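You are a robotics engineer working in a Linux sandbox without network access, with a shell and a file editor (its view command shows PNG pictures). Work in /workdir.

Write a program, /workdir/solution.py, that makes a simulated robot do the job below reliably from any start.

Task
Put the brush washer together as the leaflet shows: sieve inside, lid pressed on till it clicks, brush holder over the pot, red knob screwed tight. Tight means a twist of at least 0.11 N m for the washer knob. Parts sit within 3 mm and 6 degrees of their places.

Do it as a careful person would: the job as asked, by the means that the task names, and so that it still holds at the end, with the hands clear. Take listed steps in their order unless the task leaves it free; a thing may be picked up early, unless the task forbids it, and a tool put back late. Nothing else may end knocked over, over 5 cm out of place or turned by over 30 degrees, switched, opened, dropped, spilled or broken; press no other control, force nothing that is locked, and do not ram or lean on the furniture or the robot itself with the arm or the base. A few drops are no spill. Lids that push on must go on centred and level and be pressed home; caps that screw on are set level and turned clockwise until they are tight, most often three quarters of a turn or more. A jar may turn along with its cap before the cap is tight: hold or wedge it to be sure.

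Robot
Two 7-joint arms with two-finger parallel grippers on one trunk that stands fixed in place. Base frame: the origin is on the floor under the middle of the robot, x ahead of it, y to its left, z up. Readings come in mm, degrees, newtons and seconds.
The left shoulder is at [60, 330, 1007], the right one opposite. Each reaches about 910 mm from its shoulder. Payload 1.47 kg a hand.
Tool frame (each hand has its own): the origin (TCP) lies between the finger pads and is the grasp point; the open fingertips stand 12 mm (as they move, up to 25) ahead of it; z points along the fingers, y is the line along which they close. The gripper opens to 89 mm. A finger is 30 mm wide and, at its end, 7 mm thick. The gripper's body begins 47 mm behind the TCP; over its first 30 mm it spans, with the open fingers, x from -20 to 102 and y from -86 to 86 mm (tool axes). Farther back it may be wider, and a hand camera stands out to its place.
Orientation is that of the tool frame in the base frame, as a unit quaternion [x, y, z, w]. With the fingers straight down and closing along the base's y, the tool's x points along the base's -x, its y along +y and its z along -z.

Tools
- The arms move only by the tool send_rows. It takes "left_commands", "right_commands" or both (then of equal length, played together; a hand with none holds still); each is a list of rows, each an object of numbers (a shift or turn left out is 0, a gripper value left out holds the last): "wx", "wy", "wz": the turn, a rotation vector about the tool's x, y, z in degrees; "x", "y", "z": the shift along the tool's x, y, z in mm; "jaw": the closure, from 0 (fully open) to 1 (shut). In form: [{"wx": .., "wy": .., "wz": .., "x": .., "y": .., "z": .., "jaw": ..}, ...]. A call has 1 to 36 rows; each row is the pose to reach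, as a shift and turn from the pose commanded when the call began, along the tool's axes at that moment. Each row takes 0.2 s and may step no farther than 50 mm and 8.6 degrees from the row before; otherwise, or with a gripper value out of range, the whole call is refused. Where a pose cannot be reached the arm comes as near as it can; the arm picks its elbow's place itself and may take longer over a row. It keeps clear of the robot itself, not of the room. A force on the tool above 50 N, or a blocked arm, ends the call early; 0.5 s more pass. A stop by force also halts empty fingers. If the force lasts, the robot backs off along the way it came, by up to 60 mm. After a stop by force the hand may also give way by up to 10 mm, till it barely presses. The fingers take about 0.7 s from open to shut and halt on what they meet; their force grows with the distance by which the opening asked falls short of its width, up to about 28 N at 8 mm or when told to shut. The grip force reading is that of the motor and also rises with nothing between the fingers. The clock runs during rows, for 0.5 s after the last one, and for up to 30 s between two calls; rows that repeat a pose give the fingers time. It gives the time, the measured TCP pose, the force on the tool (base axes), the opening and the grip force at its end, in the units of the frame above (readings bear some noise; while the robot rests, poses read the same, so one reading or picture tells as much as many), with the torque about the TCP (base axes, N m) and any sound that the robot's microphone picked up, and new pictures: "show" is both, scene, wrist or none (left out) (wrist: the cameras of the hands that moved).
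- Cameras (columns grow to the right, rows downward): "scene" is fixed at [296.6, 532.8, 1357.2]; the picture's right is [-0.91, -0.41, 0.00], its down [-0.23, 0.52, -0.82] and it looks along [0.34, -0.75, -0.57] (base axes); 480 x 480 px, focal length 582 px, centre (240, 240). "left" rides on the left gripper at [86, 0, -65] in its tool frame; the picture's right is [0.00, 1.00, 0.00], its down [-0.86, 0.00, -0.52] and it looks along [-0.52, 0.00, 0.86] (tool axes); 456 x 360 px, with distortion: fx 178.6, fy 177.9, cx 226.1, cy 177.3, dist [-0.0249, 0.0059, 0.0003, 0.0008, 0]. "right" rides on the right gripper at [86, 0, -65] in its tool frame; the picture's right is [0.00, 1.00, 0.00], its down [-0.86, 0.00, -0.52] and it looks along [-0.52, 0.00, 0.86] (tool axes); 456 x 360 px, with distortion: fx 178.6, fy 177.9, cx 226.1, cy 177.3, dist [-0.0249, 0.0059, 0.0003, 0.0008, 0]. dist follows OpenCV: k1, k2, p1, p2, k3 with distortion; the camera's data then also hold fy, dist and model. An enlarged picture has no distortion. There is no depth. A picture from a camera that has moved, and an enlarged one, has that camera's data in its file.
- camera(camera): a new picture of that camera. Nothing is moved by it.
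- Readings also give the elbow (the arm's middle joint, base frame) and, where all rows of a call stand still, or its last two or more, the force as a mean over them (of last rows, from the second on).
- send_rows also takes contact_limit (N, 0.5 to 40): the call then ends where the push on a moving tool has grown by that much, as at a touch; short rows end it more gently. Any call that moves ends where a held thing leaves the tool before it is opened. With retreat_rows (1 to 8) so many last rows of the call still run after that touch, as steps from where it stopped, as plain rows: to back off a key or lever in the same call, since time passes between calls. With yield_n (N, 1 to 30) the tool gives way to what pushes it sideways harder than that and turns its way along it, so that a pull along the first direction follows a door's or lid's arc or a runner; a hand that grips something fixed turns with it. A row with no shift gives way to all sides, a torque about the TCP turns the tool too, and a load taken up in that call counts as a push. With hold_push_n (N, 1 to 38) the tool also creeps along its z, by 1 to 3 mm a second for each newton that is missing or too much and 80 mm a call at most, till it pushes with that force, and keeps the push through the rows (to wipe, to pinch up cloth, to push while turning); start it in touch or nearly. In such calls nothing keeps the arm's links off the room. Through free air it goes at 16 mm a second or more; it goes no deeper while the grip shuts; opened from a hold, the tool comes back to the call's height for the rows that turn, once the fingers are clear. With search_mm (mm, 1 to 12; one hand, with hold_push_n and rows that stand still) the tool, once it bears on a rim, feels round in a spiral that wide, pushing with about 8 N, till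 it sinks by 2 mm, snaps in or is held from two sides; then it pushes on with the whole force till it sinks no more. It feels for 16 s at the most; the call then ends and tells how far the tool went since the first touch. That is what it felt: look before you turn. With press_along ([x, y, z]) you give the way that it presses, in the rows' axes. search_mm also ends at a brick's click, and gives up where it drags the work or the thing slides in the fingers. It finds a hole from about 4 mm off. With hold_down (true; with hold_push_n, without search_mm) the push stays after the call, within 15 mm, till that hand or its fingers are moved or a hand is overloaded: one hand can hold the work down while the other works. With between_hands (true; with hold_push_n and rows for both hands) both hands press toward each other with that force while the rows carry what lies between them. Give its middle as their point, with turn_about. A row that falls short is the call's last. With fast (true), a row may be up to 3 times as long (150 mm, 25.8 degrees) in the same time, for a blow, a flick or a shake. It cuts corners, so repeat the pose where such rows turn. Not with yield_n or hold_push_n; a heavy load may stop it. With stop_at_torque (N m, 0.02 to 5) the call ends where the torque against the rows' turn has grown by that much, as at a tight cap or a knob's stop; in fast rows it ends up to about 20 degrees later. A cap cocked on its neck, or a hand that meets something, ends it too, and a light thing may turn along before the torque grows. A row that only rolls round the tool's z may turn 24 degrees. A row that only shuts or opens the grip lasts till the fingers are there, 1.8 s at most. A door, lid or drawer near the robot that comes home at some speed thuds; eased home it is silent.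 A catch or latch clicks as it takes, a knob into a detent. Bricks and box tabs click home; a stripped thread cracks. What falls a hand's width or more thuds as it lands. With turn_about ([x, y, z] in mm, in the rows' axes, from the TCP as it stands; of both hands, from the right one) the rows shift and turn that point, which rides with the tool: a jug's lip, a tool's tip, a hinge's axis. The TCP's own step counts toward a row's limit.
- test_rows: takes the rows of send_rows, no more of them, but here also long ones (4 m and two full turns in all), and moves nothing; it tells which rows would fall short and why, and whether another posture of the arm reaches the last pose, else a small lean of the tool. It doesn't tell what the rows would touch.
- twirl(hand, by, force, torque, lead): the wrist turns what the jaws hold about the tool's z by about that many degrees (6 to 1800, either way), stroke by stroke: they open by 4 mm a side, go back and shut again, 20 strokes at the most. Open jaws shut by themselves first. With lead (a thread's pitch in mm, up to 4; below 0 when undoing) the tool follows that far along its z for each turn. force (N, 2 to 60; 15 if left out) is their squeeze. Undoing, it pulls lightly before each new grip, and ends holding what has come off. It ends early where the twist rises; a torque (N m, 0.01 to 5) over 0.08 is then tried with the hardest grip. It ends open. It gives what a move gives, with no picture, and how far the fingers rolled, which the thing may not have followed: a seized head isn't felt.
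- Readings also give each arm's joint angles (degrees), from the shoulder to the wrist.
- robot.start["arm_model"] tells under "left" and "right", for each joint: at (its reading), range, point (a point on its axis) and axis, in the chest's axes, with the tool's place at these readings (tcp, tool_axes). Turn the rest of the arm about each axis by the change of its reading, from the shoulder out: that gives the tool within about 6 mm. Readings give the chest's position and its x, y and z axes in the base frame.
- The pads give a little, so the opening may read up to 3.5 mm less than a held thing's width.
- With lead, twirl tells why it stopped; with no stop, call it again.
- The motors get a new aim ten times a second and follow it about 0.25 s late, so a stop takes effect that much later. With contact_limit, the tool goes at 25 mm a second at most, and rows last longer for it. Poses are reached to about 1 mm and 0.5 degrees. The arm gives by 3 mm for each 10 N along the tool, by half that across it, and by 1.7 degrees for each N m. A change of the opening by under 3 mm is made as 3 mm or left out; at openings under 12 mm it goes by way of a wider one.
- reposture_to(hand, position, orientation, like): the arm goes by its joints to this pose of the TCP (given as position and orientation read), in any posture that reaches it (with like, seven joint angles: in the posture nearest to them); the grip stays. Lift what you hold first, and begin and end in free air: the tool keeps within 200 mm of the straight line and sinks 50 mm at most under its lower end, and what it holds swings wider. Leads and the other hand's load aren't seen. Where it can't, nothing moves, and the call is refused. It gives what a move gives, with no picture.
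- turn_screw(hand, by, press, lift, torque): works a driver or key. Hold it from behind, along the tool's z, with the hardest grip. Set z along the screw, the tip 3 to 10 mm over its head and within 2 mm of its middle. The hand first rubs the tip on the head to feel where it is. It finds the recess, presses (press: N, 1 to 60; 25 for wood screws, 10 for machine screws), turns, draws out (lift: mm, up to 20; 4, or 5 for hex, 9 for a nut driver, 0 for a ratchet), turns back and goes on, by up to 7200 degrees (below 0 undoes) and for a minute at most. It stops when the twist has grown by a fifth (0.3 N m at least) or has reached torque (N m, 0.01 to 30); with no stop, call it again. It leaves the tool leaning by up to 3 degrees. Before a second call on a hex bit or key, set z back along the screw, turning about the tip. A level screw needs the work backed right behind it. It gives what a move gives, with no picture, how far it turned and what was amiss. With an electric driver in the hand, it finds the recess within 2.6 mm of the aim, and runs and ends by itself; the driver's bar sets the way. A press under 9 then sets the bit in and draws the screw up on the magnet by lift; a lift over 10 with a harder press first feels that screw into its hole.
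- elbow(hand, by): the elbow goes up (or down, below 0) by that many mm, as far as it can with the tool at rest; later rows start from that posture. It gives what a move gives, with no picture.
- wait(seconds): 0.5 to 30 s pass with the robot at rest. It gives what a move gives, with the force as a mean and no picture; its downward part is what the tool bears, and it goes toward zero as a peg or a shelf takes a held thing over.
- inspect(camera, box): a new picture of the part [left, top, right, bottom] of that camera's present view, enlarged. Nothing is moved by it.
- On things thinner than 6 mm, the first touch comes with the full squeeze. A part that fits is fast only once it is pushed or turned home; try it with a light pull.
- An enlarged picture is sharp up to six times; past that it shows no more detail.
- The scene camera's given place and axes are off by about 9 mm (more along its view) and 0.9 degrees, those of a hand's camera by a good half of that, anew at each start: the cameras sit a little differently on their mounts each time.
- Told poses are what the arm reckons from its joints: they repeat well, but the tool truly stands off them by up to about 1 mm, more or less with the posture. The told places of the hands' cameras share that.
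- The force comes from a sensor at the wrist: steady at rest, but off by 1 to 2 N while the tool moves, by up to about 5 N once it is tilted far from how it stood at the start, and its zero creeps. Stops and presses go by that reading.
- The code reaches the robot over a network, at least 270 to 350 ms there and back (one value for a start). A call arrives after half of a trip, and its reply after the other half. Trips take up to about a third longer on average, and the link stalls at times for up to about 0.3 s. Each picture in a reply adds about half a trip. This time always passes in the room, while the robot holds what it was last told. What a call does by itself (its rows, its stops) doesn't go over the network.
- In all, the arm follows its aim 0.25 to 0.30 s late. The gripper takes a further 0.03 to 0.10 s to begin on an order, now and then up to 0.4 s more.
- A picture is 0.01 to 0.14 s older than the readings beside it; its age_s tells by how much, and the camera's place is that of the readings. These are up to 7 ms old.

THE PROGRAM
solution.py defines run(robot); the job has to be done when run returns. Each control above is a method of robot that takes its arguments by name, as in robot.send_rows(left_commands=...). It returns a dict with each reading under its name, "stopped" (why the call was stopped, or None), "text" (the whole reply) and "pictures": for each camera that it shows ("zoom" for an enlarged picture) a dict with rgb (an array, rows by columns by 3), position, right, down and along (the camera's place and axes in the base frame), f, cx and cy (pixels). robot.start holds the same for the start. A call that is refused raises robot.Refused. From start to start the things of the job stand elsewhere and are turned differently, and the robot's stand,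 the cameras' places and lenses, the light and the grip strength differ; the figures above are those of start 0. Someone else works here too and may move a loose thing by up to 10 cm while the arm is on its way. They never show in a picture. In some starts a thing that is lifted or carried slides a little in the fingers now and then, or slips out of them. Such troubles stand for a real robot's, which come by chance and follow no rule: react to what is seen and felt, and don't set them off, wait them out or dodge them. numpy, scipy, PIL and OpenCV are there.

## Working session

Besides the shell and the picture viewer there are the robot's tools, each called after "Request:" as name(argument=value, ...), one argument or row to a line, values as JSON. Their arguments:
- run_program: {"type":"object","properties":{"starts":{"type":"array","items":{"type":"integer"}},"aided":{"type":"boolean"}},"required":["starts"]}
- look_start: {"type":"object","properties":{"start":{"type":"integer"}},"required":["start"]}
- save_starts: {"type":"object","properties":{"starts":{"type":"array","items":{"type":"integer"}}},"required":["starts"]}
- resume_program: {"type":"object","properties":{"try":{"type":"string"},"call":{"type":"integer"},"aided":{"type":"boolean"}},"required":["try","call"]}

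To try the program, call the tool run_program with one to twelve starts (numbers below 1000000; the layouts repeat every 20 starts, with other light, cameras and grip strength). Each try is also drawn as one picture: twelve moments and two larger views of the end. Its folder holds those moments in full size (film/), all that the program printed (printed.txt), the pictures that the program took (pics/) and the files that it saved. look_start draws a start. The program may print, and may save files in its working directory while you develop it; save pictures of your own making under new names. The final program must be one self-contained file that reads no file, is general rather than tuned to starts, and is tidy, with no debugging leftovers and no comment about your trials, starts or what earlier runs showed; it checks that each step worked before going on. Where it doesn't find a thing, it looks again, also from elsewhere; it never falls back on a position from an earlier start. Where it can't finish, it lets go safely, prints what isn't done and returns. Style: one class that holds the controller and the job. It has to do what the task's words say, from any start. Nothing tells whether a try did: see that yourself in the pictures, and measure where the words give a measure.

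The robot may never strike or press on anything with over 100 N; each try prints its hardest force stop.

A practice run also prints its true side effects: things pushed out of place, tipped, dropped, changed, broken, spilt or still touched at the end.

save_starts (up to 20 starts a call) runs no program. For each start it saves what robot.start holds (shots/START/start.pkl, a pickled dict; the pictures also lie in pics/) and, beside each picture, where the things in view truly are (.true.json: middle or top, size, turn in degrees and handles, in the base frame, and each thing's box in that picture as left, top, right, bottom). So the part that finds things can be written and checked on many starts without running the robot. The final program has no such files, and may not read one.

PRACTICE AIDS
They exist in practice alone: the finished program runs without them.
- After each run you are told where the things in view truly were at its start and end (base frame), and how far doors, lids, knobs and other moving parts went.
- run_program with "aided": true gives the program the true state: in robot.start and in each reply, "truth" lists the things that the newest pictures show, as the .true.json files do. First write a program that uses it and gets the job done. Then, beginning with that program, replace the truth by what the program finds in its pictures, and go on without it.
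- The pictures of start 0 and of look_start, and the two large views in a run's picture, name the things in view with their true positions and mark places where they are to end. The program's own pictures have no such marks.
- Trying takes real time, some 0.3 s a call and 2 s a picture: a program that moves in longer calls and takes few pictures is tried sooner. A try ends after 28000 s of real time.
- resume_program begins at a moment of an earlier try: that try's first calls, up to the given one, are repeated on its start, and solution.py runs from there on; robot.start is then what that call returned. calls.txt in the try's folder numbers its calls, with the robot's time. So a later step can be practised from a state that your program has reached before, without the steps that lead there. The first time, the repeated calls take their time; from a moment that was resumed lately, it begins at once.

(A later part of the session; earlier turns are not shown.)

```bash
cd /workdir && ls && ls src && wc -l src/* && cat mk.sh && cat src/p0* src/p1_geom* src/p1b* src/p2*
```

```text
an1.py
ba.py
ba2.py
ba3.py
ba_cam.pkl
ba_tool.pkl
dev_base.py
devh.py
dv.py
e1.py
e2.py
e3.py
exp1.py
exp2.py
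exp3.py
mk.sh
mont.py
pics
runs
shots
solution.py
src
st.py
start0
t_held.py
t_lay.py
t_lid.py
t_lid2.py
t_p.py
t_search.py
t_search2.py
v
c0_init.py
c1_arm.py
c2_see.py
c3_plan.py
c4_find.py
c5_job.py
p0_head.py
p1_geom.py
p1b_const.py
p2_shapes.py
p3_vision.py
p4_parts.py
p5_search.py
p6_job.py
   20 src/c0_init.py
  107 src/c1_arm.py
   42 src/c2_see.py
  137 src/c3_plan.py
   97 src/c4_find.py
   71 src/c5_job.py
   11 src/p0_head.py
   66 src/p1_geom.py
    8 src/p1b_const.py
  119 src/p2_shapes.py
  120 src/p3_vision.py
   90 src/p4_parts.py
   96 src/p5_search.py
   46 src/p6_job.py
 1030 total
#!/bin/bash
cd /workdir; cat src/p0_head.py src/p1_geom.py src/p1b_const.py src/p[2-9]_*.py src/c[0-9]_*.py "$@" > solution.py; python3 -c "import solution"
"""Assembles the brush washer: sieve, lid, post, brush holder and knob.

Poses are 4 x 4 matrices in the base frame; lengths are in mm and angles in degrees.
"""
from functools import lru_cache
from types import SimpleNamespace as Record

import cv2
import numpy as np
from scipy.spatial.transform import Rotation


def shift(x=0.0, y=0.0, z=0.0):
    pose = np.eye(4)
    pose[:3, 3] = x, y, z
    return pose


def turn(x=0.0, y=0.0, z=0.0):
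    """The pose that turns by this rotation vector."""
    pose = np.eye(4)
    pose[:3, :3] = cv2.Rodrigues(np.radians([x, y, z]))[0]
    return pose


def inv(pose):
    back = np.eye(4)
    back[:3, :3] = pose[:3, :3].T
    back[:3, 3] = -pose[:3, 3] @ pose[:3, :3]
    return back


def apply(pose, points):
    return np.asarray(points, float) @ pose[:3, :3].T + pose[:3, 3]


def unit(vectors):
    return vectors / np.maximum(np.linalg.norm(vectors, axis=-1, keepdims=True), 1e-9)


def rotvec(pose):
    return Rotation.from_matrix(pose[:3, :3]).as_rotvec(degrees=True)


def nudged(pose, step):
    """The pose shifted by step[:3] and turned about its origin by step[3:], in base axes."""
    moved = turn(*step[3:]) @ pose
    moved[:3, 3] = pose[:3, 3] + step[:3]
    return moved


def offset(start, end):
    """The step for which nudged(start, step) is end."""
    return np.r_[end[:3, 3] - start[:3, 3], rotvec(end @ inv(start))]


def swing(start, end):
    """The shortest turn from one direction to another, as a rotation vector."""
    axis = np.cross(start, end)
    return unit(axis) * np.degrees(np.arctan2(np.linalg.norm(axis), np.dot(start, end)))


def heading(pose):
    return np.degrees(np.arctan2(pose[1, 0], pose[0, 0]))


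def lean(pose):
    return np.degrees(np.arccos(np.clip(pose[2, 2], -1, 1)))


def wrap(angle, period=360):
    return (angle + period / 2) % period - period / 2


UP = np.array([0.0, 0.0, 1.0])
DOWN = turn(y=180)
CORNERS = np.array([[1, 1], [1, -1], [-1, 1], [-1, -1]])

HANDS = {"left": 1, "right": -1}
CAMERA = shift(86, 0, -65) @ turn(z=90) @ turn(x=-31.1)
ROW_MM, ROW_DEGREES = 40, 8
STRAIGHTEST_ELBOW = 35
TABLE = 750.0
WORK_AREA = (240, 820), (-480, 440)
GRID_MM, GRID_RIM = 2.0, 95


def bar(x, y, z, corner=0.0, hollow=False, edges="tbs"):
    """An upright prism over these ranges; edges names what shows: top, bottom, sides."""
    low, high = np.array([x, y, z], float).T
    return Record(middle=(low + high) / 2, half=(high - low) / 2, corner=corner,
                  hollow=hollow, edges=edges)


def square(side, z, x=0.0, **more):
    return bar((x - side / 2, x + side / 2), (-side / 2, side / 2), z, **more)


def disc(radius, z, x=0.0, y=0.0, **more):
    return bar((x - radius, x + radius), (y - radius, y + radius), z, corner=radius, **more)


def outline(prism, spacing):
    """Points round a prism at its middle height, and the outline's directions there."""
    core = prism.half[:2] - prism.corner
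    points, ways = [], []
    for quarter in range(4):
        frame = turn(z=90 * quarter)[:3, :3]
        out, along = core[quarter % 2], core[1 - quarter % 2]
        count = int(np.ceil(2 * along / spacing - 1e-6))
        span = max(along - 0.6, 0.0)
        for at in (np.arange(count) + 0.5) / max(count, 1) * 2 - 1:
            points.append(frame @ (out + prism.corner, at * span, 0))
            ways.append(frame[:, 1])
        count = int(np.ceil(prism.corner * np.pi / 2 / spacing)) if prism.corner > core.min() / 4 else 0
        for at in (np.arange(count) + 0.5) / max(count, 1) * np.pi / 2:
            cos, sin = np.cos(at), np.sin(at)
            points.append(frame @ (out + prism.corner * cos, along + prism.corner * sin, 0))
            ways.append(frame @ (-sin, cos, 0))
    return np.array(points) + prism.middle, np.array(ways)


def shape(*prisms):
    """A rigid shape, with points on its level edges and a cloud of points on its skin."""
    points, ways, cloud = [np.zeros((0, 3))], [np.zeros((0, 3))], []
    for prism in prisms:
        ring, along = outline(prism, np.clip(prism.half[:2].sum() / 18, 1.2, 8))
        for edge, side in ("t", 1), ("b", -1):
            if edge in prism.edges:
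                points.append(ring + side * prism.half[2] * UP)
                ways.append(along)
        if not prism.hollow:
            ring = outline(prism, 9)[0]
            if not prism.corner:
                ring = np.vstack([ring, prism.middle + np.c_[CORNERS, np.zeros(4)] * prism.half])
            for height in np.linspace(-1, 1, 2 + int(prism.half[2] / 5)):
                cloud.append(ring + height * prism.half[2] * UP)
    solids, cloud = [prism for prism in prisms if not prism.hollow], np.vstack(cloud)
    return Record(prisms=prisms, points=np.vstack(points), ways=np.vstack(ways),
                  cloud=cloud, low=cloud.min(0), high=cloud.max(0),
                  middles=np.array([p.middle for p in solids]),
                  cores=np.array([p.half - (p.corner, p.corner, 0) for p in solids]),
                  corners=np.array([p.corner for p in solids]))


def distance(form, points):
    """The signed distance of points from a shape, in the shape's frame; holes count as filled."""
    beyond = np.abs(points[..., None, :] - form.middles) - form.cores
    x, y, z = beyond[..., 0], beyond[..., 1], beyond[..., 2]
    flat = np.hypot(np.maximum(x, 0), np.maximum(y, 0)) + np.minimum(np.maximum(x, y), 0) - form.corners
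    each = np.hypot(np.maximum(flat, 0), np.maximum(z, 0)) + np.minimum(np.maximum(flat, z), 0)
    return each.min(-1)


def edges(form, eye):
    """Points and directions of a shape's level edges and of its sides as seen from eye."""
    points, ways = [form.points], [form.ways]
    for prism in form.prisms:
        if "s" not in prism.edges:
            continue
        count = int(np.clip(prism.half[2] / 0.8, 3, 30))
        heights = ((np.arange(count) + 0.5) / count * 2 - 1) * (prism.half[2] - 0.6)
        pivots = prism.middle[:2] + CORNERS * (prism.half[:2] - prism.corner)
        rays = pivots - eye[:2]
        ranges = np.linalg.norm(rays, axis=1)
        if np.all(np.abs(eye[:2] - prism.middle[:2]) < prism.half[:2] + 2):
            continue
        ahead = np.arctan2(*(prism.middle[:2] - eye[:2])[::-1])
        bearings = (np.arctan2(rays[:, 1], rays[:, 0]) - ahead + np.pi) % (2 * np.pi) - np.pi
        for side in 1, -1:
            grazing = bearings + side * np.arcsin(np.minimum(prism.corner / ranges, 1))
            outer = np.argmax(side * grazing)
            angle = ahead + grazing[outer]
            foot = pivots[outer] + side * prism.corner * np.array([-np.sin(angle), np.cos(angle)])
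            points.append(np.c_[np.tile(foot, (count, 1)), prism.middle[2] + heights])
            ways.append(np.tile(UP, (count, 1)))
    return np.vstack(points), np.vstack(ways)


def unhidden(points, eye, bodies):
    """Which points no body hides from eye; bodies are pairs of a shape and its pose."""
    rays = unit(eye - points)
    ranges = np.linalg.norm(eye - points, axis=1) - 45
    free = np.ones(len(points), bool)
    for form, pose in bodies:
        starts, ways = apply(inv(pose), points), rays @ pose[:3, :3]
        gone = np.full(len(points), 0.4)
        going = np.flatnonzero(free)
        while len(going):
            gap = distance(form, starts[going] + gone[going, None] * ways[going])
            free[going[gap < -0.1]] = False
            gone[going] += np.maximum(gap, 0.5 + 0.06 * gone[going])
            going = going[free[going] & (gone[going] < ranges[going])]
    return free


def separation(first, second, enough=30.0):
    """The least distance between two bodies, as far as it is under enough."""
    least = enough
    for (form, pose), (other, place) in (first, second), (second, first):
        points = apply(inv(pose) @ place, other.cloud)
        near = np.all((points > form.low - enough) & (points < form.high + enough), axis=1)
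        least = distance(form, points[near]).min(initial=least)
    return least
```

```bash
cd /workdir && cat src/p3* src/p4* src/p5* src/p6*
```

```text
def project(view, points):
    """Pixels and depths of base-frame points."""
    local = apply(inv(view.pose), points)
    depths = np.maximum(local[..., 2], 1.0)
    return local[..., :2] / depths[..., None] * view.f + view.centre, depths


def framed(view, pixels, margin=2):
    return np.all((pixels > margin) & (pixels < np.array(view.rgb.shape[1::-1]) - 1 - margin), axis=-1)


def sample(image, pixels):
    return cv2.remap(image, pixels.astype(np.float32), None, cv2.INTER_LINEAR,
                     borderMode=cv2.BORDER_REPLICATE)


def make_view(picture, pose, hands=()):
    """A picture with its camera's pose, its colour gradients and the hands that it may show."""
    smooth = cv2.GaussianBlur(picture["rgb"].astype(np.float32), (0, 0), 0.8)
    slopes = [cv2.Sobel(smooth, cv2.CV_32F, x, 1 - x, scale=1 / 8) for x in (1, 0)]
    grain = np.percentile(np.linalg.norm(slopes[0], axis=2), 35)
    return Record(pose=pose, f=picture["f"], centre=np.array([picture["cx"], picture["cy"]]) - 0.5,
                  rgb=smooth, slopes=slopes, grain=max(grain, 0.4), hands=list(hands), slack=(0.4, 0.08))


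def visible_edges(view, form, pose, others):
    """The shape's edge points that the view shows, and their directions."""
    eye = view.pose[:3, 3]
    points, ways = edges(form, apply(inv(pose), eye))
    places = apply(pose, points)
    keep = framed(view, project(view, places)[0])
    keep &= np.abs(np.sum(unit(places - eye) * (ways @ pose[:3, :3].T), axis=1)) < 0.97
    keep[keep] = unhidden(places[keep], eye, [(form, pose), *others, *view.hands])
    return points[keep], ways[keep]


def match_edges(view, places, ways, reach):
    """Looks across projected edges; gives pixels, normals, and offsets and weights of edges found."""
    pixels = project(view, places)[0]
    along = unit(project(view, places + 0.1 * ways)[0] - pixels)
    normals = along[:, ::-1] * (1, -1)
    steps = np.arange(-reach - 1, reach + 2)
    grid = pixels[:, None] + steps[:, None] * normals[:, None]
    right, down = (sum(sample(slope, grid + side * along[:, None]) for side in (-1.5, 0, 1.5)) / 3
                   for slope in view.slopes)
    across, astray = (np.linalg.norm(right * way[:, :1, None] + down * way[:, 1:, None], axis=2)
                      for way in (normals, along))
    before, here, after = across[:, :-2], across[:, 1:-1], across[:, 2:]
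    strength = np.maximum(here - 2 * astray[:, 1:-1] - view.grain, 0)
    strength *= (here > before) & (here >= after) & framed(view, grid[:, 1:-1], 1)
    offsets = steps[1:-1] + 0.5 * (after - before) / np.maximum(2 * here - before - after, 1e-6)
    weights = strength / (strength + 3 * view.grain + 0.15 * strength.max(1, keepdims=True))
    best = np.argsort(-weights, axis=1)[:, :5]
    return (pixels, normals, np.take_along_axis(offsets, best, 1),
            np.take_along_axis(weights, best, 1))


def pulls(gaps, weights, blur):
    """How far each edge point is drawn by the edges near it, and how firmly."""
    shares = weights * np.exp(-0.5 * np.minimum(gaps / blur, 20) ** 2)
    total = shares.sum(1)
    return (shares * gaps).sum(1) / (total + 1e-9), total / (total + 0.15) * shares.max(1) ** 0.5


def pixel_slopes(view, places, normals, origin):
    """How pixels move along their normals as the places are nudged about origin."""
    local = apply(inv(view.pose), places)
    sideways = np.c_[normals, -np.sum(normals * local[:, :2], axis=1) / local[:, 2]]
    slopes = sideways * (view.f / local[:, 2:]) @ view.pose[:3, :3].T
    return np.c_[slopes, np.radians(np.cross(places - origin, slopes))]


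def fit(views, form, pose, slack, blurs, others=(), pivot=(0, 0, 0)):
    """Moves a shape till its edges lie on those in the views; the views give a little too.

    slack is how far it may well shift (mm), turn about the pivot in it (degrees) and stretch along
    y (a share). blurs are the distances (mm) over which edges attract, round by round. The score
    is the share of the edges that were found.
    """
    views = [Record(**vars(view)) for view in views]
    body, stretch = Record(pose=pose @ shift(*pivot)), 0.0
    movers = [*views, body]
    anchors = [mover.pose for mover in movers]
    prior = np.concatenate([*(np.repeat(view.slack, 3) for view in views), [*slack, 1e-6][:7]]) ** -2.0

    def placed(points):
        return (points - pivot) @ body.pose[:3, :3].T * (1, 1 + stretch, 1) + body.pose[:3, 3]

    for blur in blurs:
        matches = []
        for v, view in enumerate(views):
            points, ways = visible_edges(view, form, body.pose @ inv(shift(*pivot)), others)
            if len(points) >= 8:
                width = max(blur * view.f / np.median(project(view, placed(points))[1]), 0.8)
                found = match_edges(view, placed(points), ways @ body.pose[:3, :3].T, int(2.5 * width + 3))
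                matches.append((v, points, width, *found))
        for _ in range(3):
            normal = np.diag(prior)
            wanted = prior * np.concatenate([*(offset(m.pose, a) for m, a in zip(movers, anchors)), [-stretch]])
            for v, points, width, pixels, normals, offsets, weights in matches:
                view, places, origin = views[v], placed(points), body.pose[:3, 3]
                moved = np.sum((project(view, places)[0] - pixels) * normals, axis=1)
                gaps, trust = pulls(offsets - moved[:, None], weights, width)
                trust *= min(1, 100 / len(points)) / width ** 2
                own = pixel_slopes(view, places, normals, origin)
                slopes = np.c_[-pixel_slopes(view, places, normals, view.pose[:3, 3]), own,
                               own[:, 1] * (places[:, 1] - origin[1])]
                index = np.r_[6 * v:6 * v + 6, -7:0]
                normal[np.ix_(index, index)] += slopes.T * trust @ slopes
                wanted[index] += slopes.T @ (trust * gaps)
            steps = np.linalg.solve(normal, wanted)
            stretch += steps[-1]
            for mover, step in zip(movers, steps[:-1].reshape(-1, 6)):
                mover.pose = nudged(mover.pose, step)
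    hits = [(weights * (np.abs(offsets) < width + 0.4)).max(1) > 0.25
            for _, _, width, _, _, offsets, weights in matches]
    return Record(form=form, pose=body.pose @ inv(shift(*pivot)), views=views, stretch=stretch,
                  seen=sum(map(len, hits)), score=np.concatenate(hits).mean() if hits else 0.0)


def ring(radius, z, count=8, x=0.0):
    angles = np.arange(count) * 2 * np.pi / count
    return np.c_[x + radius * np.cos(angles), radius * np.sin(angles), np.full(count, z)]


@lru_cache(maxsize=None)
def hand_shape(gap):
    """The gripper, in its tool frame, at this opening."""
    tip = fingertip(gap)
    prisms = [bar((-22, 40), (-64, 64), (-77, -47)), bar((-40, 40), (-62, 62), (-250, -77), corner=25),
              bar((70, 103), (-17, 17), (-88, -48)), bar((40, 100), (-10, 10), (-160, -88)),
              bar((-66, -40), (-25, 25), (-145, -80))]
    for side in 1, -1:
        def span(inner, outer):
            return sorted((side * inner, side * outer))
        prisms += [bar((-15, 16), span(gap / 2, gap / 2 + 7), (tip - 18, tip)),
                   bar((-15, 16), span(gap / 2, gap / 2 + 13), (tip - 46, tip - 16)),
                   bar((-18, 18), span(gap / 2 + 4, gap / 2 + 26), (tip - 58, tip - 34)),
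                   bar((-18, 18), span(20, gap / 2 + 42), (-77, tip - 52))]
    return shape(*prisms)


def fingertip(gap):
    """How far the fingertips stand ahead of the TCP; the fingers swing on 55 mm links."""
    return np.sqrt(55 ** 2 - (gap / 2 - 8.5) ** 2) - 29.7


def open_fingers():
    """The outline of the wide open fingers that the hand's own camera sees."""
    lines = [((-14.11, 44.39, -22), 2, 29), ((-9, 44.42, 10.28), 0, 19), ((15.73, 46.6, 9.77), 1, 3.6),
             ((16.28, 51.33, -3), 2, 11), ((8.28, 58.31, -22), 2, 13)]
    form = shape(disc(1, (-60, -59), edges=""))
    for start, axis, length in lines:
        way = np.eye(3)[axis]
        line = start + np.linspace(0, length, max(4, int(length)))[:, None] * way
        form.points = np.vstack([form.points, line, line * (1, -1, 1)])
        form.ways = np.vstack([form.ways, np.tile(way, (2 * len(line), 1))])
    return form


POT_AXIS, SOCKET_AXIS, HOLDER_HOLE = -16.0, 54.1, 50.55

# Each thing in its own frame, standing on z = 0. period: the turn about z after which it looks
# the same (0 if round); colours: points where it shows a colour; rests: ways in which it may lie.
THINGS = {
    "board": Record(
        form=shape(bar((-145, 145), (-100, 100), (0, 6), edges="t"),
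                   bar((-145, 145), (93.2, 100), (6, 17.8), edges="t"),
                   bar((-116, -84), (24.2, 56), (6, 31), edges="ts")),
        period=360, rests=[np.eye(4)],
        colours={"brown": [(x, y, 6) for x in (-135, -45, 45, 135) for y in (-90, -5, 80)]}),
    "pot": Record(
        form=shape(bar((-72, 72), (-54, 54), (2.9, 7.4), corner=20.7, edges="tb"),
                   disc(44.86, (7.4, 78), x=POT_AXIS, edges="ts"),
                   disc(43.14, (10, 78), x=POT_AXIS, hollow=True, edges="t"),
                   square(21.65, (7.4, 47.85), x=SOCKET_AXIS, edges="ts"),
                   square(12.8, (8, 47.85), x=SOCKET_AXIS, hollow=True, edges="t")),
        period=360, rests=[np.eye(4)],
        colours={"blue": [(x, side * y, 7) for side in (1, -1)
                          for x, y in ((62, 36), (45, 44), (25, 45), (-58, 42))],
                 "dark": ring(6, 48, 3, SOCKET_AXIS)}),
    "sieve": Record(
        form=shape(disc(40.4, (0, 15.75), edges="t"), disc(2, (15.75, 70.5), edges="s"),
                   disc(6.76, (70.5, 87.1))),
        period=0, rests=[np.eye(4)],
        colours={"grey": ring(27, 16, 6), "dark": ring(2, 82, 3)}),
    "lid": Record(
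        form=shape(disc(49.05, (0, 11.5), edges="ts"), disc(26.04, (12.05, 29)),
                   disc(22.85, (0, 29), hollow=True, edges="t")),
        period=0, rests=[np.eye(4)],
        colours={"blue": ring(40, 12, 12)}),
    "post": Record(
        form=shape(square(11.55, (0.3, 139.5), corner=0.3), square(7.6, (139.5, 150.6), corner=0.2, edges="ts"),
                   disc(2.97, (150.6, 165.3), edges="s"), disc(2, (165.3, 166), edges="t")),
        period=90, rests=[shift(-83, 0, 6) @ turn(y=90)],
        colours={"grey": [(0, 0, z) for z in range(8, 150, 14)]}),
    "holder": Record(
        form=shape(bar((-61.5, 61.5), (-8.8, 8.8), (0, 11.8), edges="ts"),
                   square(9.35, (0, 11.8), x=HOLDER_HOLE, hollow=True, edges="t"),
                   bar((-58, 11), (-21, -8.8), (0, 11.5), edges="")),
        period=360, rests=[np.eye(4)],
        colours={"dark": [(x, 0, 11) for x in range(-55, 56, 10)]}),
    "knob": Record(
        form=shape(disc(13.2, (1, 12.8), edges="s"), disc(12.23, (0, 13.8), edges="t"),
                   disc(3.3, (0, 13.8), hollow=True, edges="t")),
        period=0, rests=[np.eye(4)],
        colours={"red": ring(8, 12), "not red": ring(24, 8, 6)}),
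}


def colour_maps(view):
    """For each of COLOURS, how much every pixel has it; the bright tablecloth counts as white."""
    pixels = view.rgb.reshape(-1, 3)[::7]
    brightness = pixels.min(1)
    white = np.median(pixels[brightness >= np.percentile(brightness, 85)], axis=0)
    red, green, blue = np.moveaxis(view.rgb / white + 0.02, 2, 0)
    top, least = np.maximum(np.maximum(red, green), blue), np.minimum(np.minimum(red, green), blue)

    def ramp(value, off, on):
        return np.clip((value - off) / (on - off), 0, 1).astype(np.float32)

    redness, warmth, chroma = (red - green) / (red + green), (red - blue) / (red + blue), 1 - least / top
    return {"blue": ramp(warmth, -0.08, -0.2), "red": ramp(redness, 0.24, 0.34),
            "not red": ramp(redness, 0.34, 0.24),
            "brown": ramp(warmth, 0.08, 0.18) * ramp(redness, 0.38, 0.3),
            "dark": ramp(top, 0.6, 0.42) * ramp(top - least, 0.12, 0.06),
            "grey": ramp(chroma, 0.3, 0.18) * ramp(top, 0.25, 0.4)}


def open_pixels(view):
    """A map that is 1 where no hand is in the picture."""
    height, width = view.rgb.shape[:2]
    pixels = np.stack(np.meshgrid(np.linspace(0, width, 57), np.linspace(0, height, 45)), 2).reshape(-1, 2)
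    rays = unit(np.c_[(pixels - view.centre) / view.f, np.ones(len(pixels))])
    free = unhidden(apply(view.pose, 260 * rays), view.pose[:3, 3], view.hands)
    free = cv2.erode(free.reshape(45, 57).astype(np.float32), np.ones((3, 3), np.uint8))
    return cv2.resize(free, (width, height))


def level_maps(views, grid, height):
    """What the views show on a level plane: edges by their direction (0 to 7), and colours."""
    points = np.dstack([grid, np.full(grid.shape[:2], height)])
    sums, total = {}, 0.05
    for view in views:
        pixels = project(view, points)[0]
        weight = framed(view, pixels) * sample(view.open, pixels)
        flat = sample(view.rgb, pixels)
        along_x, along_y = (cv2.Sobel(flat, cv2.CV_32F, k, 1 - k, scale=1 / 8) for k in (0, 1))
        slopes = [np.linalg.norm(np.cos(a) * along_y - np.sin(a) * along_x, axis=2)
                  for a in np.arange(8) * np.pi / 8]
        maps = {name: sample(image, pixels) for name, image in view.colours.items()}
        for k in range(8):
            edge = np.maximum(slopes[k] - 2 * slopes[k - 4] - view.grain, 0)
            edge = cv2.dilate((edge / (edge + 8 + 2 * view.grain)).astype(np.float32), np.ones((2, 2), np.uint8))
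            maps[k] = cv2.blur(edge, (2, 2), anchor=(0, 0))
        sums = {key: sums.get(key, 0) + weight * image for key, image in maps.items()}
        total = total + weight
    return {key: np.pad((image / total).astype(np.float32), GRID_RIM) for key, image in sums.items()}


def candidates(views, thing, area, floor, count=4):
    """The poses in which a thing that rests on the floor fits the views best, with their scores."""
    for view in views:
        if not hasattr(view, "colours"):
            view.colours, view.open = colour_maps(view), open_pixels(view)
    grid = np.dstack(np.meshgrid(*(np.arange(*span, GRID_MM) for span in area), indexing="ij"))
    rows, columns = grid.shape[:2]
    levels, found = {}, []

    def mean_of(points, keys):
        total = np.zeros((rows, columns), np.float32)
        for point, key in zip(points, keys):
            level = 6 * round(point[2] / 6)
            if level not in levels:
                levels[level] = level_maps(views, grid, floor + level)
            i, j = np.round(point[:2] / GRID_MM).astype(int) + GRID_RIM
            total += levels[level][key][i:i + rows, j:j + columns]
        return total / len(points)

    for rest in thing.rests:
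        eye = apply(inv(rest), 1500 * UP)
        points, ways = edges(thing.form, eye)
        keep = unhidden(points, eye, [(thing.form, np.eye(4))]) & (np.abs(ways @ rest[2, :3]) < 0.5)
        points, ways = points[keep], ways[keep]
        keep = np.unique(np.round(points / 7), axis=0, return_index=True)[1]
        keep = keep[np.linspace(0, len(keep) - 1, min(len(keep), 70)).astype(int)]
        points, ways = points[keep], ways[keep]
        spots = np.vstack(list(thing.colours.values()))
        names = [name for name, group in thing.colours.items() for _ in group]
        step = np.degrees(4 / np.linalg.norm(apply(rest, points)[:, :2], axis=1).max())
        yaws = [0] if thing.period == 0 and abs(rest[2, 2]) > 0.99 else np.arange(0, 360, step)
        best, best_yaw = np.zeros((2, rows, columns), np.float32)
        for yaw in yaws:
            pose = turn(z=yaw) @ rest
            turned = ways @ pose[:3, :3].T
            bins = np.round(np.arctan2(turned[:, 1], turned[:, 0]) * 8 / np.pi).astype(int) % 8
            score = mean_of(apply(pose, points), bins) * mean_of(apply(pose, spots), names)
            best_yaw[score > best] = yaw
            best = np.maximum(best, score)
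        for _ in range(count):
            i, j = np.unravel_index(best.argmax(), best.shape)
            found.append((best[i, j], shift(*grid[i, j], floor) @ turn(z=best_yaw[i, j]) @ rest))
            best[max(i - 8, 0):i + 9, max(j - 8, 0):j + 9] = 0
    return sorted(found, key=lambda item: -item[0])[:count]


def grips(width, spots, tilts, lowest=None):
    """Tool poses in a part's frame, the best first; the fingertips stay above lowest."""
    tip, found = fingertip(width), []
    for x, z, flip, cost in spots:
        for tilt in tilts:
            pose = shift(x, 0, z) @ turn(z=flip) @ turn(y=tilt) @ DOWN
            if lowest is None:
                found.append(Record(pose=pose @ shift(z=20 - tip), cost=cost + abs(tilt), tilt=tilt))
                continue
            pose = pose @ shift(np.clip(tilt / 3, -9, 9), 0, 7 - tip)
            rise = lowest - apply(pose, [(-15, 0, tip), (16, 0, tip)])[:, 2].min()
            found += [Record(pose=shift(z=rise + more) @ pose, cost=cost + abs(tilt) + 4 * more, tilt=tilt)
                      for more in (0, 2, 4)]
    return sorted(found, key=lambda grip: grip.cost)


# The parts in the leaflet's order. seat: its place in the pot's frame; base: the thing that takes it;
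# entry: how far over its seat it meets that thing; slant: the most that the hand may lean as it fits it.
PARTS = {
    "sieve": Record(seat=shift(POT_AXIS, 0, 9.5), base="pot", entry=68.5, width=13.5, slant=30,
                    grips=grips(13.5, [(0, 79, 0, 0)], (0, -10, 10, -20, 20, -30, 30))),
    "lid": Record(seat=shift(POT_AXIS, 0, 68), base="pot", entry=10, width=52, slant=10,
                  grips=grips(52, [(0, 20, 0, 0)], (0, -10, 10, -20, 20), lowest=13.6)),
    "post": Record(seat=shift(SOCKET_AXIS, 0, 8), base="pot", entry=40, width=12, slant=10,
                   grips=grips(12, [(0, 123, 0, 0)], (0, -10, 10, -20, 20))),
    "holder": Record(seat=shift(SOCKET_AXIS - HOLDER_HOLE, 0, 148), base="post", entry=26, width=18, slant=10,
                     grips=grips(18, [(30, 6, 180, 0), (30, 6, 0, 0), (45, 6, 180, 6), (45, 6, 0, 6)],
                                 (0, -10, 10, -20, 20), lowest=1.5)),
    "knob": Record(seat=shift(SOCKET_AXIS, 0, 160), base="post", entry=14, width=26, slant=0,
                   grips=grips(26, [(0, 7, 0, 0)], (0, -10, 10, -20, 20), lowest=2.4)),
}
BLOCK = shift(-100, 40, 6)
FINGER_ROOM = 12
HOVER = 65


def turns(name, pose):
    """The poses in which a thing looks just as it does in this one."""
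    return [pose @ turn(z=angle) for angle in range(0, 360, THINGS[name].period or 15)]


def backed(tool, by):
    """The tool drawn back upward, without moving along the line on which it closes."""
    return shift(*by * unit(UP - tool[2, 1] * tool[:3, 1])) @ tool
```

```bash
cd /workdir && cat src/c0* src/c1* src/c2* src/c3*
```

```text
class Setback(Exception):
    """A step did not work out; the robot has to look round before it goes on."""


class Washer:
    """Drives the two arms and does the job."""

    def __init__(self, robot):
        self.robot = robot
        self.start = robot.start
        self.readings = dict(robot.start)
        self.chest = shift(*robot.start["chest position"])
        self.chest[:3, :3] = np.transpose(robot.start["chest axes"])
        self.mount = {hand: CAMERA for hand in HANDS}
        self.poses = {}
        self.fitted = []
        self.held = None

    # ---- arms ----

    def call(self, control, **arguments):
        """Uses one of the robot's controls and keeps its readings."""
        reply = getattr(self.robot, control)(**arguments)
        self.readings.update(reply)
        return reply

    def tool(self, hand):
        pose = shift(*self.readings[hand + "_position"])
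        pose[:3, :3] = Rotation.from_quat(self.readings[hand + "_orientation"]).as_matrix()
        return pose

    def gap(self, hand):
        return self.readings[hand + "_finger_gap"]

    def wind(self, hand):
        return self.readings[hand + "_joint angles"][6]

    def hand_body(self, hand):
        return hand_shape(round(self.gap(hand))), self.tool(hand)

    def forward(self, hand, joints):
        """Tool positions, tool axes, Jacobians and elbow places for rows of joint angles."""
        arm = self.start["arm_model"][hand]
        axes, origin = np.tile(self.chest[:3, :3], (len(joints), 1, 1)), self.chest[:3, 3]
        pivots, spins = [], []
        for point, axis, angles in zip(arm["point"], arm["axis"], (joints - arm["at"]).T):
            pivots.append(axes @ point + origin)
            spins.append(axes @ axis)
            axes = axes @ Rotation.from_rotvec(np.outer(angles, axis), degrees=True).as_matrix()
            origin = pivots[-1] - axes @ point
        places = axes @ arm["tcp"] + origin
        pivots, spins = np.stack(pivots, 1), np.stack(spins, 1)
        sweeps = np.radians(np.cross(spins, places[:, None] - pivots))
        jacobians = np.concatenate([sweeps, 4 * spins], axis=2).transpose(0, 2, 1)
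        return places, axes @ np.transpose(arm["tool_axes"]), jacobians, pivots[:, 3]

    def postures(self, hand, poses):
        """Elbow-up joint angles for tool poses, and the degrees left to the nearest limit."""
        poses = np.reshape(poses, (-1, 4, 4))
        joints = np.tile([0.0, -5, 0, 105, 0, 75, 0], (len(poses), 1))
        first = self.start["arm_model"][hand]
        rays = poses[:, :3, 3] - 200 * poses[:, :3, 2] - apply(self.chest, first["point"][0])
        joints[:, 0] = np.degrees(np.arctan2(rays[:, 1], rays[:, 0])) * first["axis"][0][2]
        axes = self.forward(hand, joints)[1]
        roll = axes.transpose(0, 2, 1) @ poses[:, :3, :3]
        joints[:, 6] = self.roll_sense(hand) * np.degrees(
            np.arctan2(roll[:, 1, 0] - roll[:, 0, 1], roll[:, 0, 0] + roll[:, 1, 1]))
        for count in range(30):
            places, axes, jacobians, _ = self.forward(hand, joints)
            twists = Rotation.from_matrix(poses[:, :3, :3] @ axes.transpose(0, 2, 1))
            errors = np.c_[poses[:, :3, 3] - places, 4 * twists.as_rotvec(degrees=True)]
            drift = -joints * [0, 0, 0.3 * (count < 22), 0, 0, 0, 0]
            squares = jacobians @ jacobians.transpose(0, 2, 1) + 0.05 * np.eye(6)
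            wanted = errors[..., None] - jacobians @ drift[..., None]
            steps = drift + (jacobians.transpose(0, 2, 1) @ np.linalg.solve(squares, wanted))[..., 0]
            joints += steps * np.minimum(1, 20 / (np.abs(steps).max(1, keepdims=True) + 1e-9))
        joints[:, 6] = wrap(joints[:, 6])
        low, high = np.array(first["range"], float).T
        low[3] = STRAIGHTEST_ELBOW
        spare = np.minimum(joints - low, high - joints).min(1)
        return joints, np.where(np.linalg.norm(errors, axis=1) < 1, spare, -100.0)

    def roll_sense(self, hand):
        arm = self.start["arm_model"][hand]
        return np.sign(np.dot(arm["axis"][6], arm["tool_axes"][2]))

    def path(self, hand, start, goal, wind=None):
        """Poses along a straight line, rolling the way round that the wrist allows."""
        tip = swing(start[:3, 2], goal[:3, 2])
        roll = heading(inv(turn(*tip) @ start) @ goal)
        if wind is not None:
            needed = self.roll_sense(hand) * (self.postures(hand, goal)[0][0, 6] - wind)
            roll += 360 * round((needed - roll) / 360)
        way = goal[:3, 3] - start[:3, 3]
        count = max(np.linalg.norm(way) / ROW_MM, np.hypot(np.linalg.norm(tip), roll) / ROW_DEGREES)
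        count = int(np.ceil(max(count, 1)))
        return [nudged(start, np.r_[way, tip] * part) @ turn(z=roll * part)
                for part in np.arange(1, count + 1) / count]

    def follow(self, hand, poses, gap=None, **limits):
        """Sends the tool through poses; gives the last reply."""
        for first in range(0, len(poses), 21):
            steps = [inv(self.tool(hand)) @ pose for pose in poses[first:first + 21]]
            rows = [dict(zip(("x", "y", "z", "wx", "wy", "wz"), np.r_[step[:3, 3], rotvec(step)].tolist()))
                    for step in steps]
            if gap is not None:
                rows = [dict(row, jaw=float(np.clip(1 - gap / 89, 0, 1))) for row in rows]
            reply = self.call("send_rows", **{hand + "_commands": rows}, **limits)
            if reply["stopped"]:
                break
        return reply

    def move(self, hand, goal, **more):
        return self.follow(hand, self.path(hand, self.tool(hand), goal), **more)

    def creep(self, hand, goal, step, **limits):
        """A straight move in rows of so many mm."""
        start = self.tool(hand)
        way = offset(start, goal)
        count = int(np.ceil(max(np.linalg.norm(way[:3]) / step, 1)))
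        return self.follow(hand, [nudged(start, way * k / count) for k in range(1, count + 1)], **limits)

    def open_to(self, hand, gap):
        return self.follow(hand, [self.tool(hand)], gap=gap)

    # ---- cameras ----

    def look(self, hand, points, margin=6.0):
        """An enlarged view of these points and of so many mm round them, or None if out of sight."""
        lens = self.start["pictures"][hand]
        camera = self.tool(hand) @ self.mount[hand]
        local = apply(inv(camera), points)
        local = local[local[:, 2] > 20]
        if not len(local):
            return None
        rays = np.clip(local[:, :2] / local[:, 2:], -1.5, 1.5)
        rays *= 1 + lens["dist"][0] * np.sum(rays ** 2, axis=1, keepdims=True)
        pixels = rays * lens["f"] + (lens["cx"], lens["cy"])
        size = np.array(lens["rgb"].shape[1::-1])
        rim = margin * lens["f"] / local[:, 2].min()
        low, high = np.clip(pixels.min(0) - rim, 0, size), np.clip(pixels.max(0) + rim, 0, size)
        if np.any(high - low < 2):
            return None
        half = size * np.clip(((high - low) / size).max(), 1 / 6, 1) / 2
        middle = np.clip((low + high) / 2, half, size - half)
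        box = np.round(np.r_[middle - half, middle + half]).astype(int).tolist()
        picture = self.robot.inspect(camera=hand, box=box)["pictures"]["zoom"]
        return make_view(picture, camera, [self.hand_body(each) for each in HANDS])

    def calibrate(self, hand):
        """Finds where the hand's camera truly sits, from how it sees the open fingers."""
        form = open_fingers()
        self.open_to(hand, 89)
        tool = self.tool(hand)
        view = self.look(hand, apply(tool, form.points), margin=14)
        view.hands, view.pose = [], CAMERA
        best = Record(score=-1)
        for depth in range(-24, 25, 6):
            for right, down in [(0, 0), (5, 0), (-5, 0), (0, 5), (0, -5)]:
                view.pose, view.slack = CAMERA @ shift(right, down, depth), (8, 0.4)
                fingers = fit([view], form, np.eye(4), [1e-3] * 6, (3, 2, 1.2, 0.6, 0.3, 0.2, 0.1))
                best = max(best, fingers, key=lambda trial: trial.score)
        if best.score < 0.8:
            return False
        self.mount[hand] = best.views[0].pose
        return True

    # ---- planning ----

    def bodies(self, skip=()):
        return [(THINGS[name].form, pose) for name, pose in self.poses.items() if name not in skip]

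    def room(self, hand, tools, gap, skip=(), load=None):
        """For each tool pose, how far the hand and its load stay from all else.

        The space behind the parts board, where the leaflet leans, is kept out of.
        """
        others = self.bodies(skip) + [self.hand_body(each) for each in HANDS if each != hand]
        riders = [(hand_shape(round(gap)), np.eye(4))] + ([(THINGS[load.name].form, load.pose)] if load else [])
        back = max([self.poses[name][0, 3] + depth for name, depth in (("board", 105), ("pot", 65))
                    if name in self.poses], default=np.inf)
        rooms = []
        for tool in tools:
            gaps = []
            for form, pose in riders:
                x, _, z = apply(tool @ pose, form.cloud).T
                gaps += [z.min() - TABLE, np.min(back + 0.33 * (z - TABLE) - x)]
                gaps += [separation((form, tool @ pose), other) for other in others]
            rooms.append(min(gaps))
        return np.array(rooms)

    def stance(self, hand, name, grip, places, rise, wind, skip):
        """The best of these places for the part, as to reach, room and sight; None if none will do."""
        width = PARTS[name].width
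        tools = np.array([place @ grip for place in places])
        joints, spare = self.postures(hand, [*tools, *(shift(z=rise) @ tools)])
        spare = spare.reshape(2, -1).min(0)
        costs = np.maximum(25 - spare, 0) + 0.03 * np.abs(joints[:len(tools), 6] - wind)
        if skip:
            costs += 5 * (1 - tools[:, :3, 0] @ self.poses["pot"][:3, 0])
        best = Record(cost=np.inf)
        for k in sorted(np.flatnonzero(spare > 3), key=costs.__getitem__):
            if costs[k] >= best.cost:
                break
            gaps = width, width + 2 * FINGER_ROOM
            if min(self.room(hand, [tools[k]], gap, [name, *skip])[0] for gap in gaps) < 0.4:
                continue
            room = self.room(hand, [backed(tools[k], by) for by in (8, 28, 48)], gaps[1], [name, *skip]).min()
            cost = costs[k] + 4 * max(8 - room, 0)
            if room > 2 and cost < best.cost:
                best = Record(cost=cost, place=places[k], tool=tools[k], wind=joints[k, 6])
        return best if best.cost < np.inf else None

    def seat_stance(self, hand, name, grip, wind):
        part = PARTS[name]
        places = turns(name, self.poses["pot"] @ part.seat)
        return self.stance(hand, name, grip, places, part.entry + 30, wind, [part.base])

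    def route(self, hand, name, source, spot=None):
        """The best way for one hand to take the part to its seat, or to a spot; None if there is none."""
        best = Record(cost=np.inf)
        for grip in PARTS[name].grips:
            if grip.cost >= best.cost or (spot is None and abs(grip.tilt) > PARTS[name].slant):
                continue
            take = self.stance(hand, name, grip.pose, turns(name, source), HOVER, self.wind(hand), [])
            if take and spot is None:
                put = self.seat_stance(hand, name, grip.pose, take.wind)
            else:
                put = take and self.stance(hand, name, grip.pose, turns(name, spot), 30, take.wind, [])
            if put and grip.cost + take.cost + put.cost < best.cost:
                best = Record(cost=grip.cost + take.cost + put.cost, hand=hand, take=take, put=put, spot=spot)
        return best if best.cost < np.inf else None

    def free_spots(self, name, hand):
        """Poses on the board in which the part lies clear of all else, the nearest to that arm first."""
        form, board = THINGS[name].form, self.poses["board"]
        shoulder = apply(self.chest, self.start["arm_model"][hand]["point"][0])
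        others = self.bodies([name, "board"])
        spots = [board @ shift(x, y, 6) @ turn(z=yaw) for x in range(-120, 121, 20) for y in range(-80, 81, 20)
                 for yaw in ((0, 90, 180, 270) if name == "holder" else (0,))]
        for spot in sorted(spots, key=lambda spot: np.linalg.norm(spot[:3, 3] - shoulder)):
            foot = apply(inv(board) @ spot, form.cloud)[:, :2]
            if (np.all(np.abs(foot) < (130, 85)) and np.abs(foot - BLOCK[:2, 3]).max(1).min() > 45
                    and all(separation((form, spot), other, 40) > 35 for other in others)):
                yield spot

    def plan(self, name):
        """How to move the part next: to its seat, or else to a spot from where a hand can take it there."""
        source = self.poses[name]
        routes = [self.route(hand, name, source) for hand in HANDS]
        if any(routes):
            return min(filter(None, routes), key=lambda route: route.cost)
        fitter = "right" if self.poses["pot"][1, 3] < 0 else "left"
        for spot in list(self.free_spots(name, fitter))[:30]:
            if self.route(fitter, name, spot):
                routes = [self.route(hand, name, source, spot) for hand in HANDS]
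                if any(routes):
                    return min(filter(None, routes), key=lambda route: route.cost)
        raise Setback(f"no way to take the {name}")

    def way(self, hand, goal, gap):
        """The lowest path to the goal that keeps clear of things, with how well it does (0 is well)."""
        start = self.tool(hand)
        margin = min(12, self.room(hand, [start, goal], gap, load=self.load(hand)).min() - 1)
        shoulder = apply(self.chest, self.start["arm_model"][hand]["point"][0])
        best = Record(fault=np.inf)
        for rise, back in [(None, 0)] + sorted(((r, b) for r in range(0, 200, 25) for b in (0, 60, 130)), key=sum):
            vias = [start, goal]
            if rise is not None:
                level = max(start[2, 3], goal[2, 3]) + rise
                vias = [shift(*back * unit(shoulder[:2] - end[:2, 3]), level - end[2, 3]) @ end for end in vias]
            poses = self.path(hand, *vias, self.wind(hand))
            if np.abs(vias[0] - start).max() > 1:
                poses = self.path(hand, start, vias[0]) + poses
            if np.abs(vias[1] - goal).max() > 1:
                poses += self.path(hand, vias[1], goal)
            fault = max(margin - self.room(hand, poses, gap, load=self.load(hand)).min(), 0)
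            if fault < best.fault:
                fault += 5 * np.mean(self.postures(hand, poses)[1] < 0)
            if fault < best.fault:
                best = Record(poses=poses, fault=fault)
            if not fault:
                break
        return best

    def load(self, hand):
        return self.held if self.held and self.held.hand == hand else None

    def travel(self, hand, goal, gap=None):
        """Takes the hand to the goal round the known things."""
        way = self.way(hand, goal, max(self.gap(hand), gap or 0))
        reply = self.follow(hand, way.poses, gap)
        if reply["stopped"]:
            raise Setback(f"the {hand} arm was stopped: {reply['stopped']}")
        miss = offset(self.tool(hand), goal)
        if np.linalg.norm(miss[:3]) > 12 or np.linalg.norm(miss[3:]) > 3:
            raise Setback(f"the {hand} arm fell short")

    def park(self, hand):
        """Takes the hand out of the other one's way."""
        goal = shift(350, HANDS[hand] * 470, 1060) @ turn(z=HANDS[hand] * 60) @ DOWN
        if np.linalg.norm(offset(self.tool(hand), goal)[:3]) > 20:
            self.travel(hand, goal)
```

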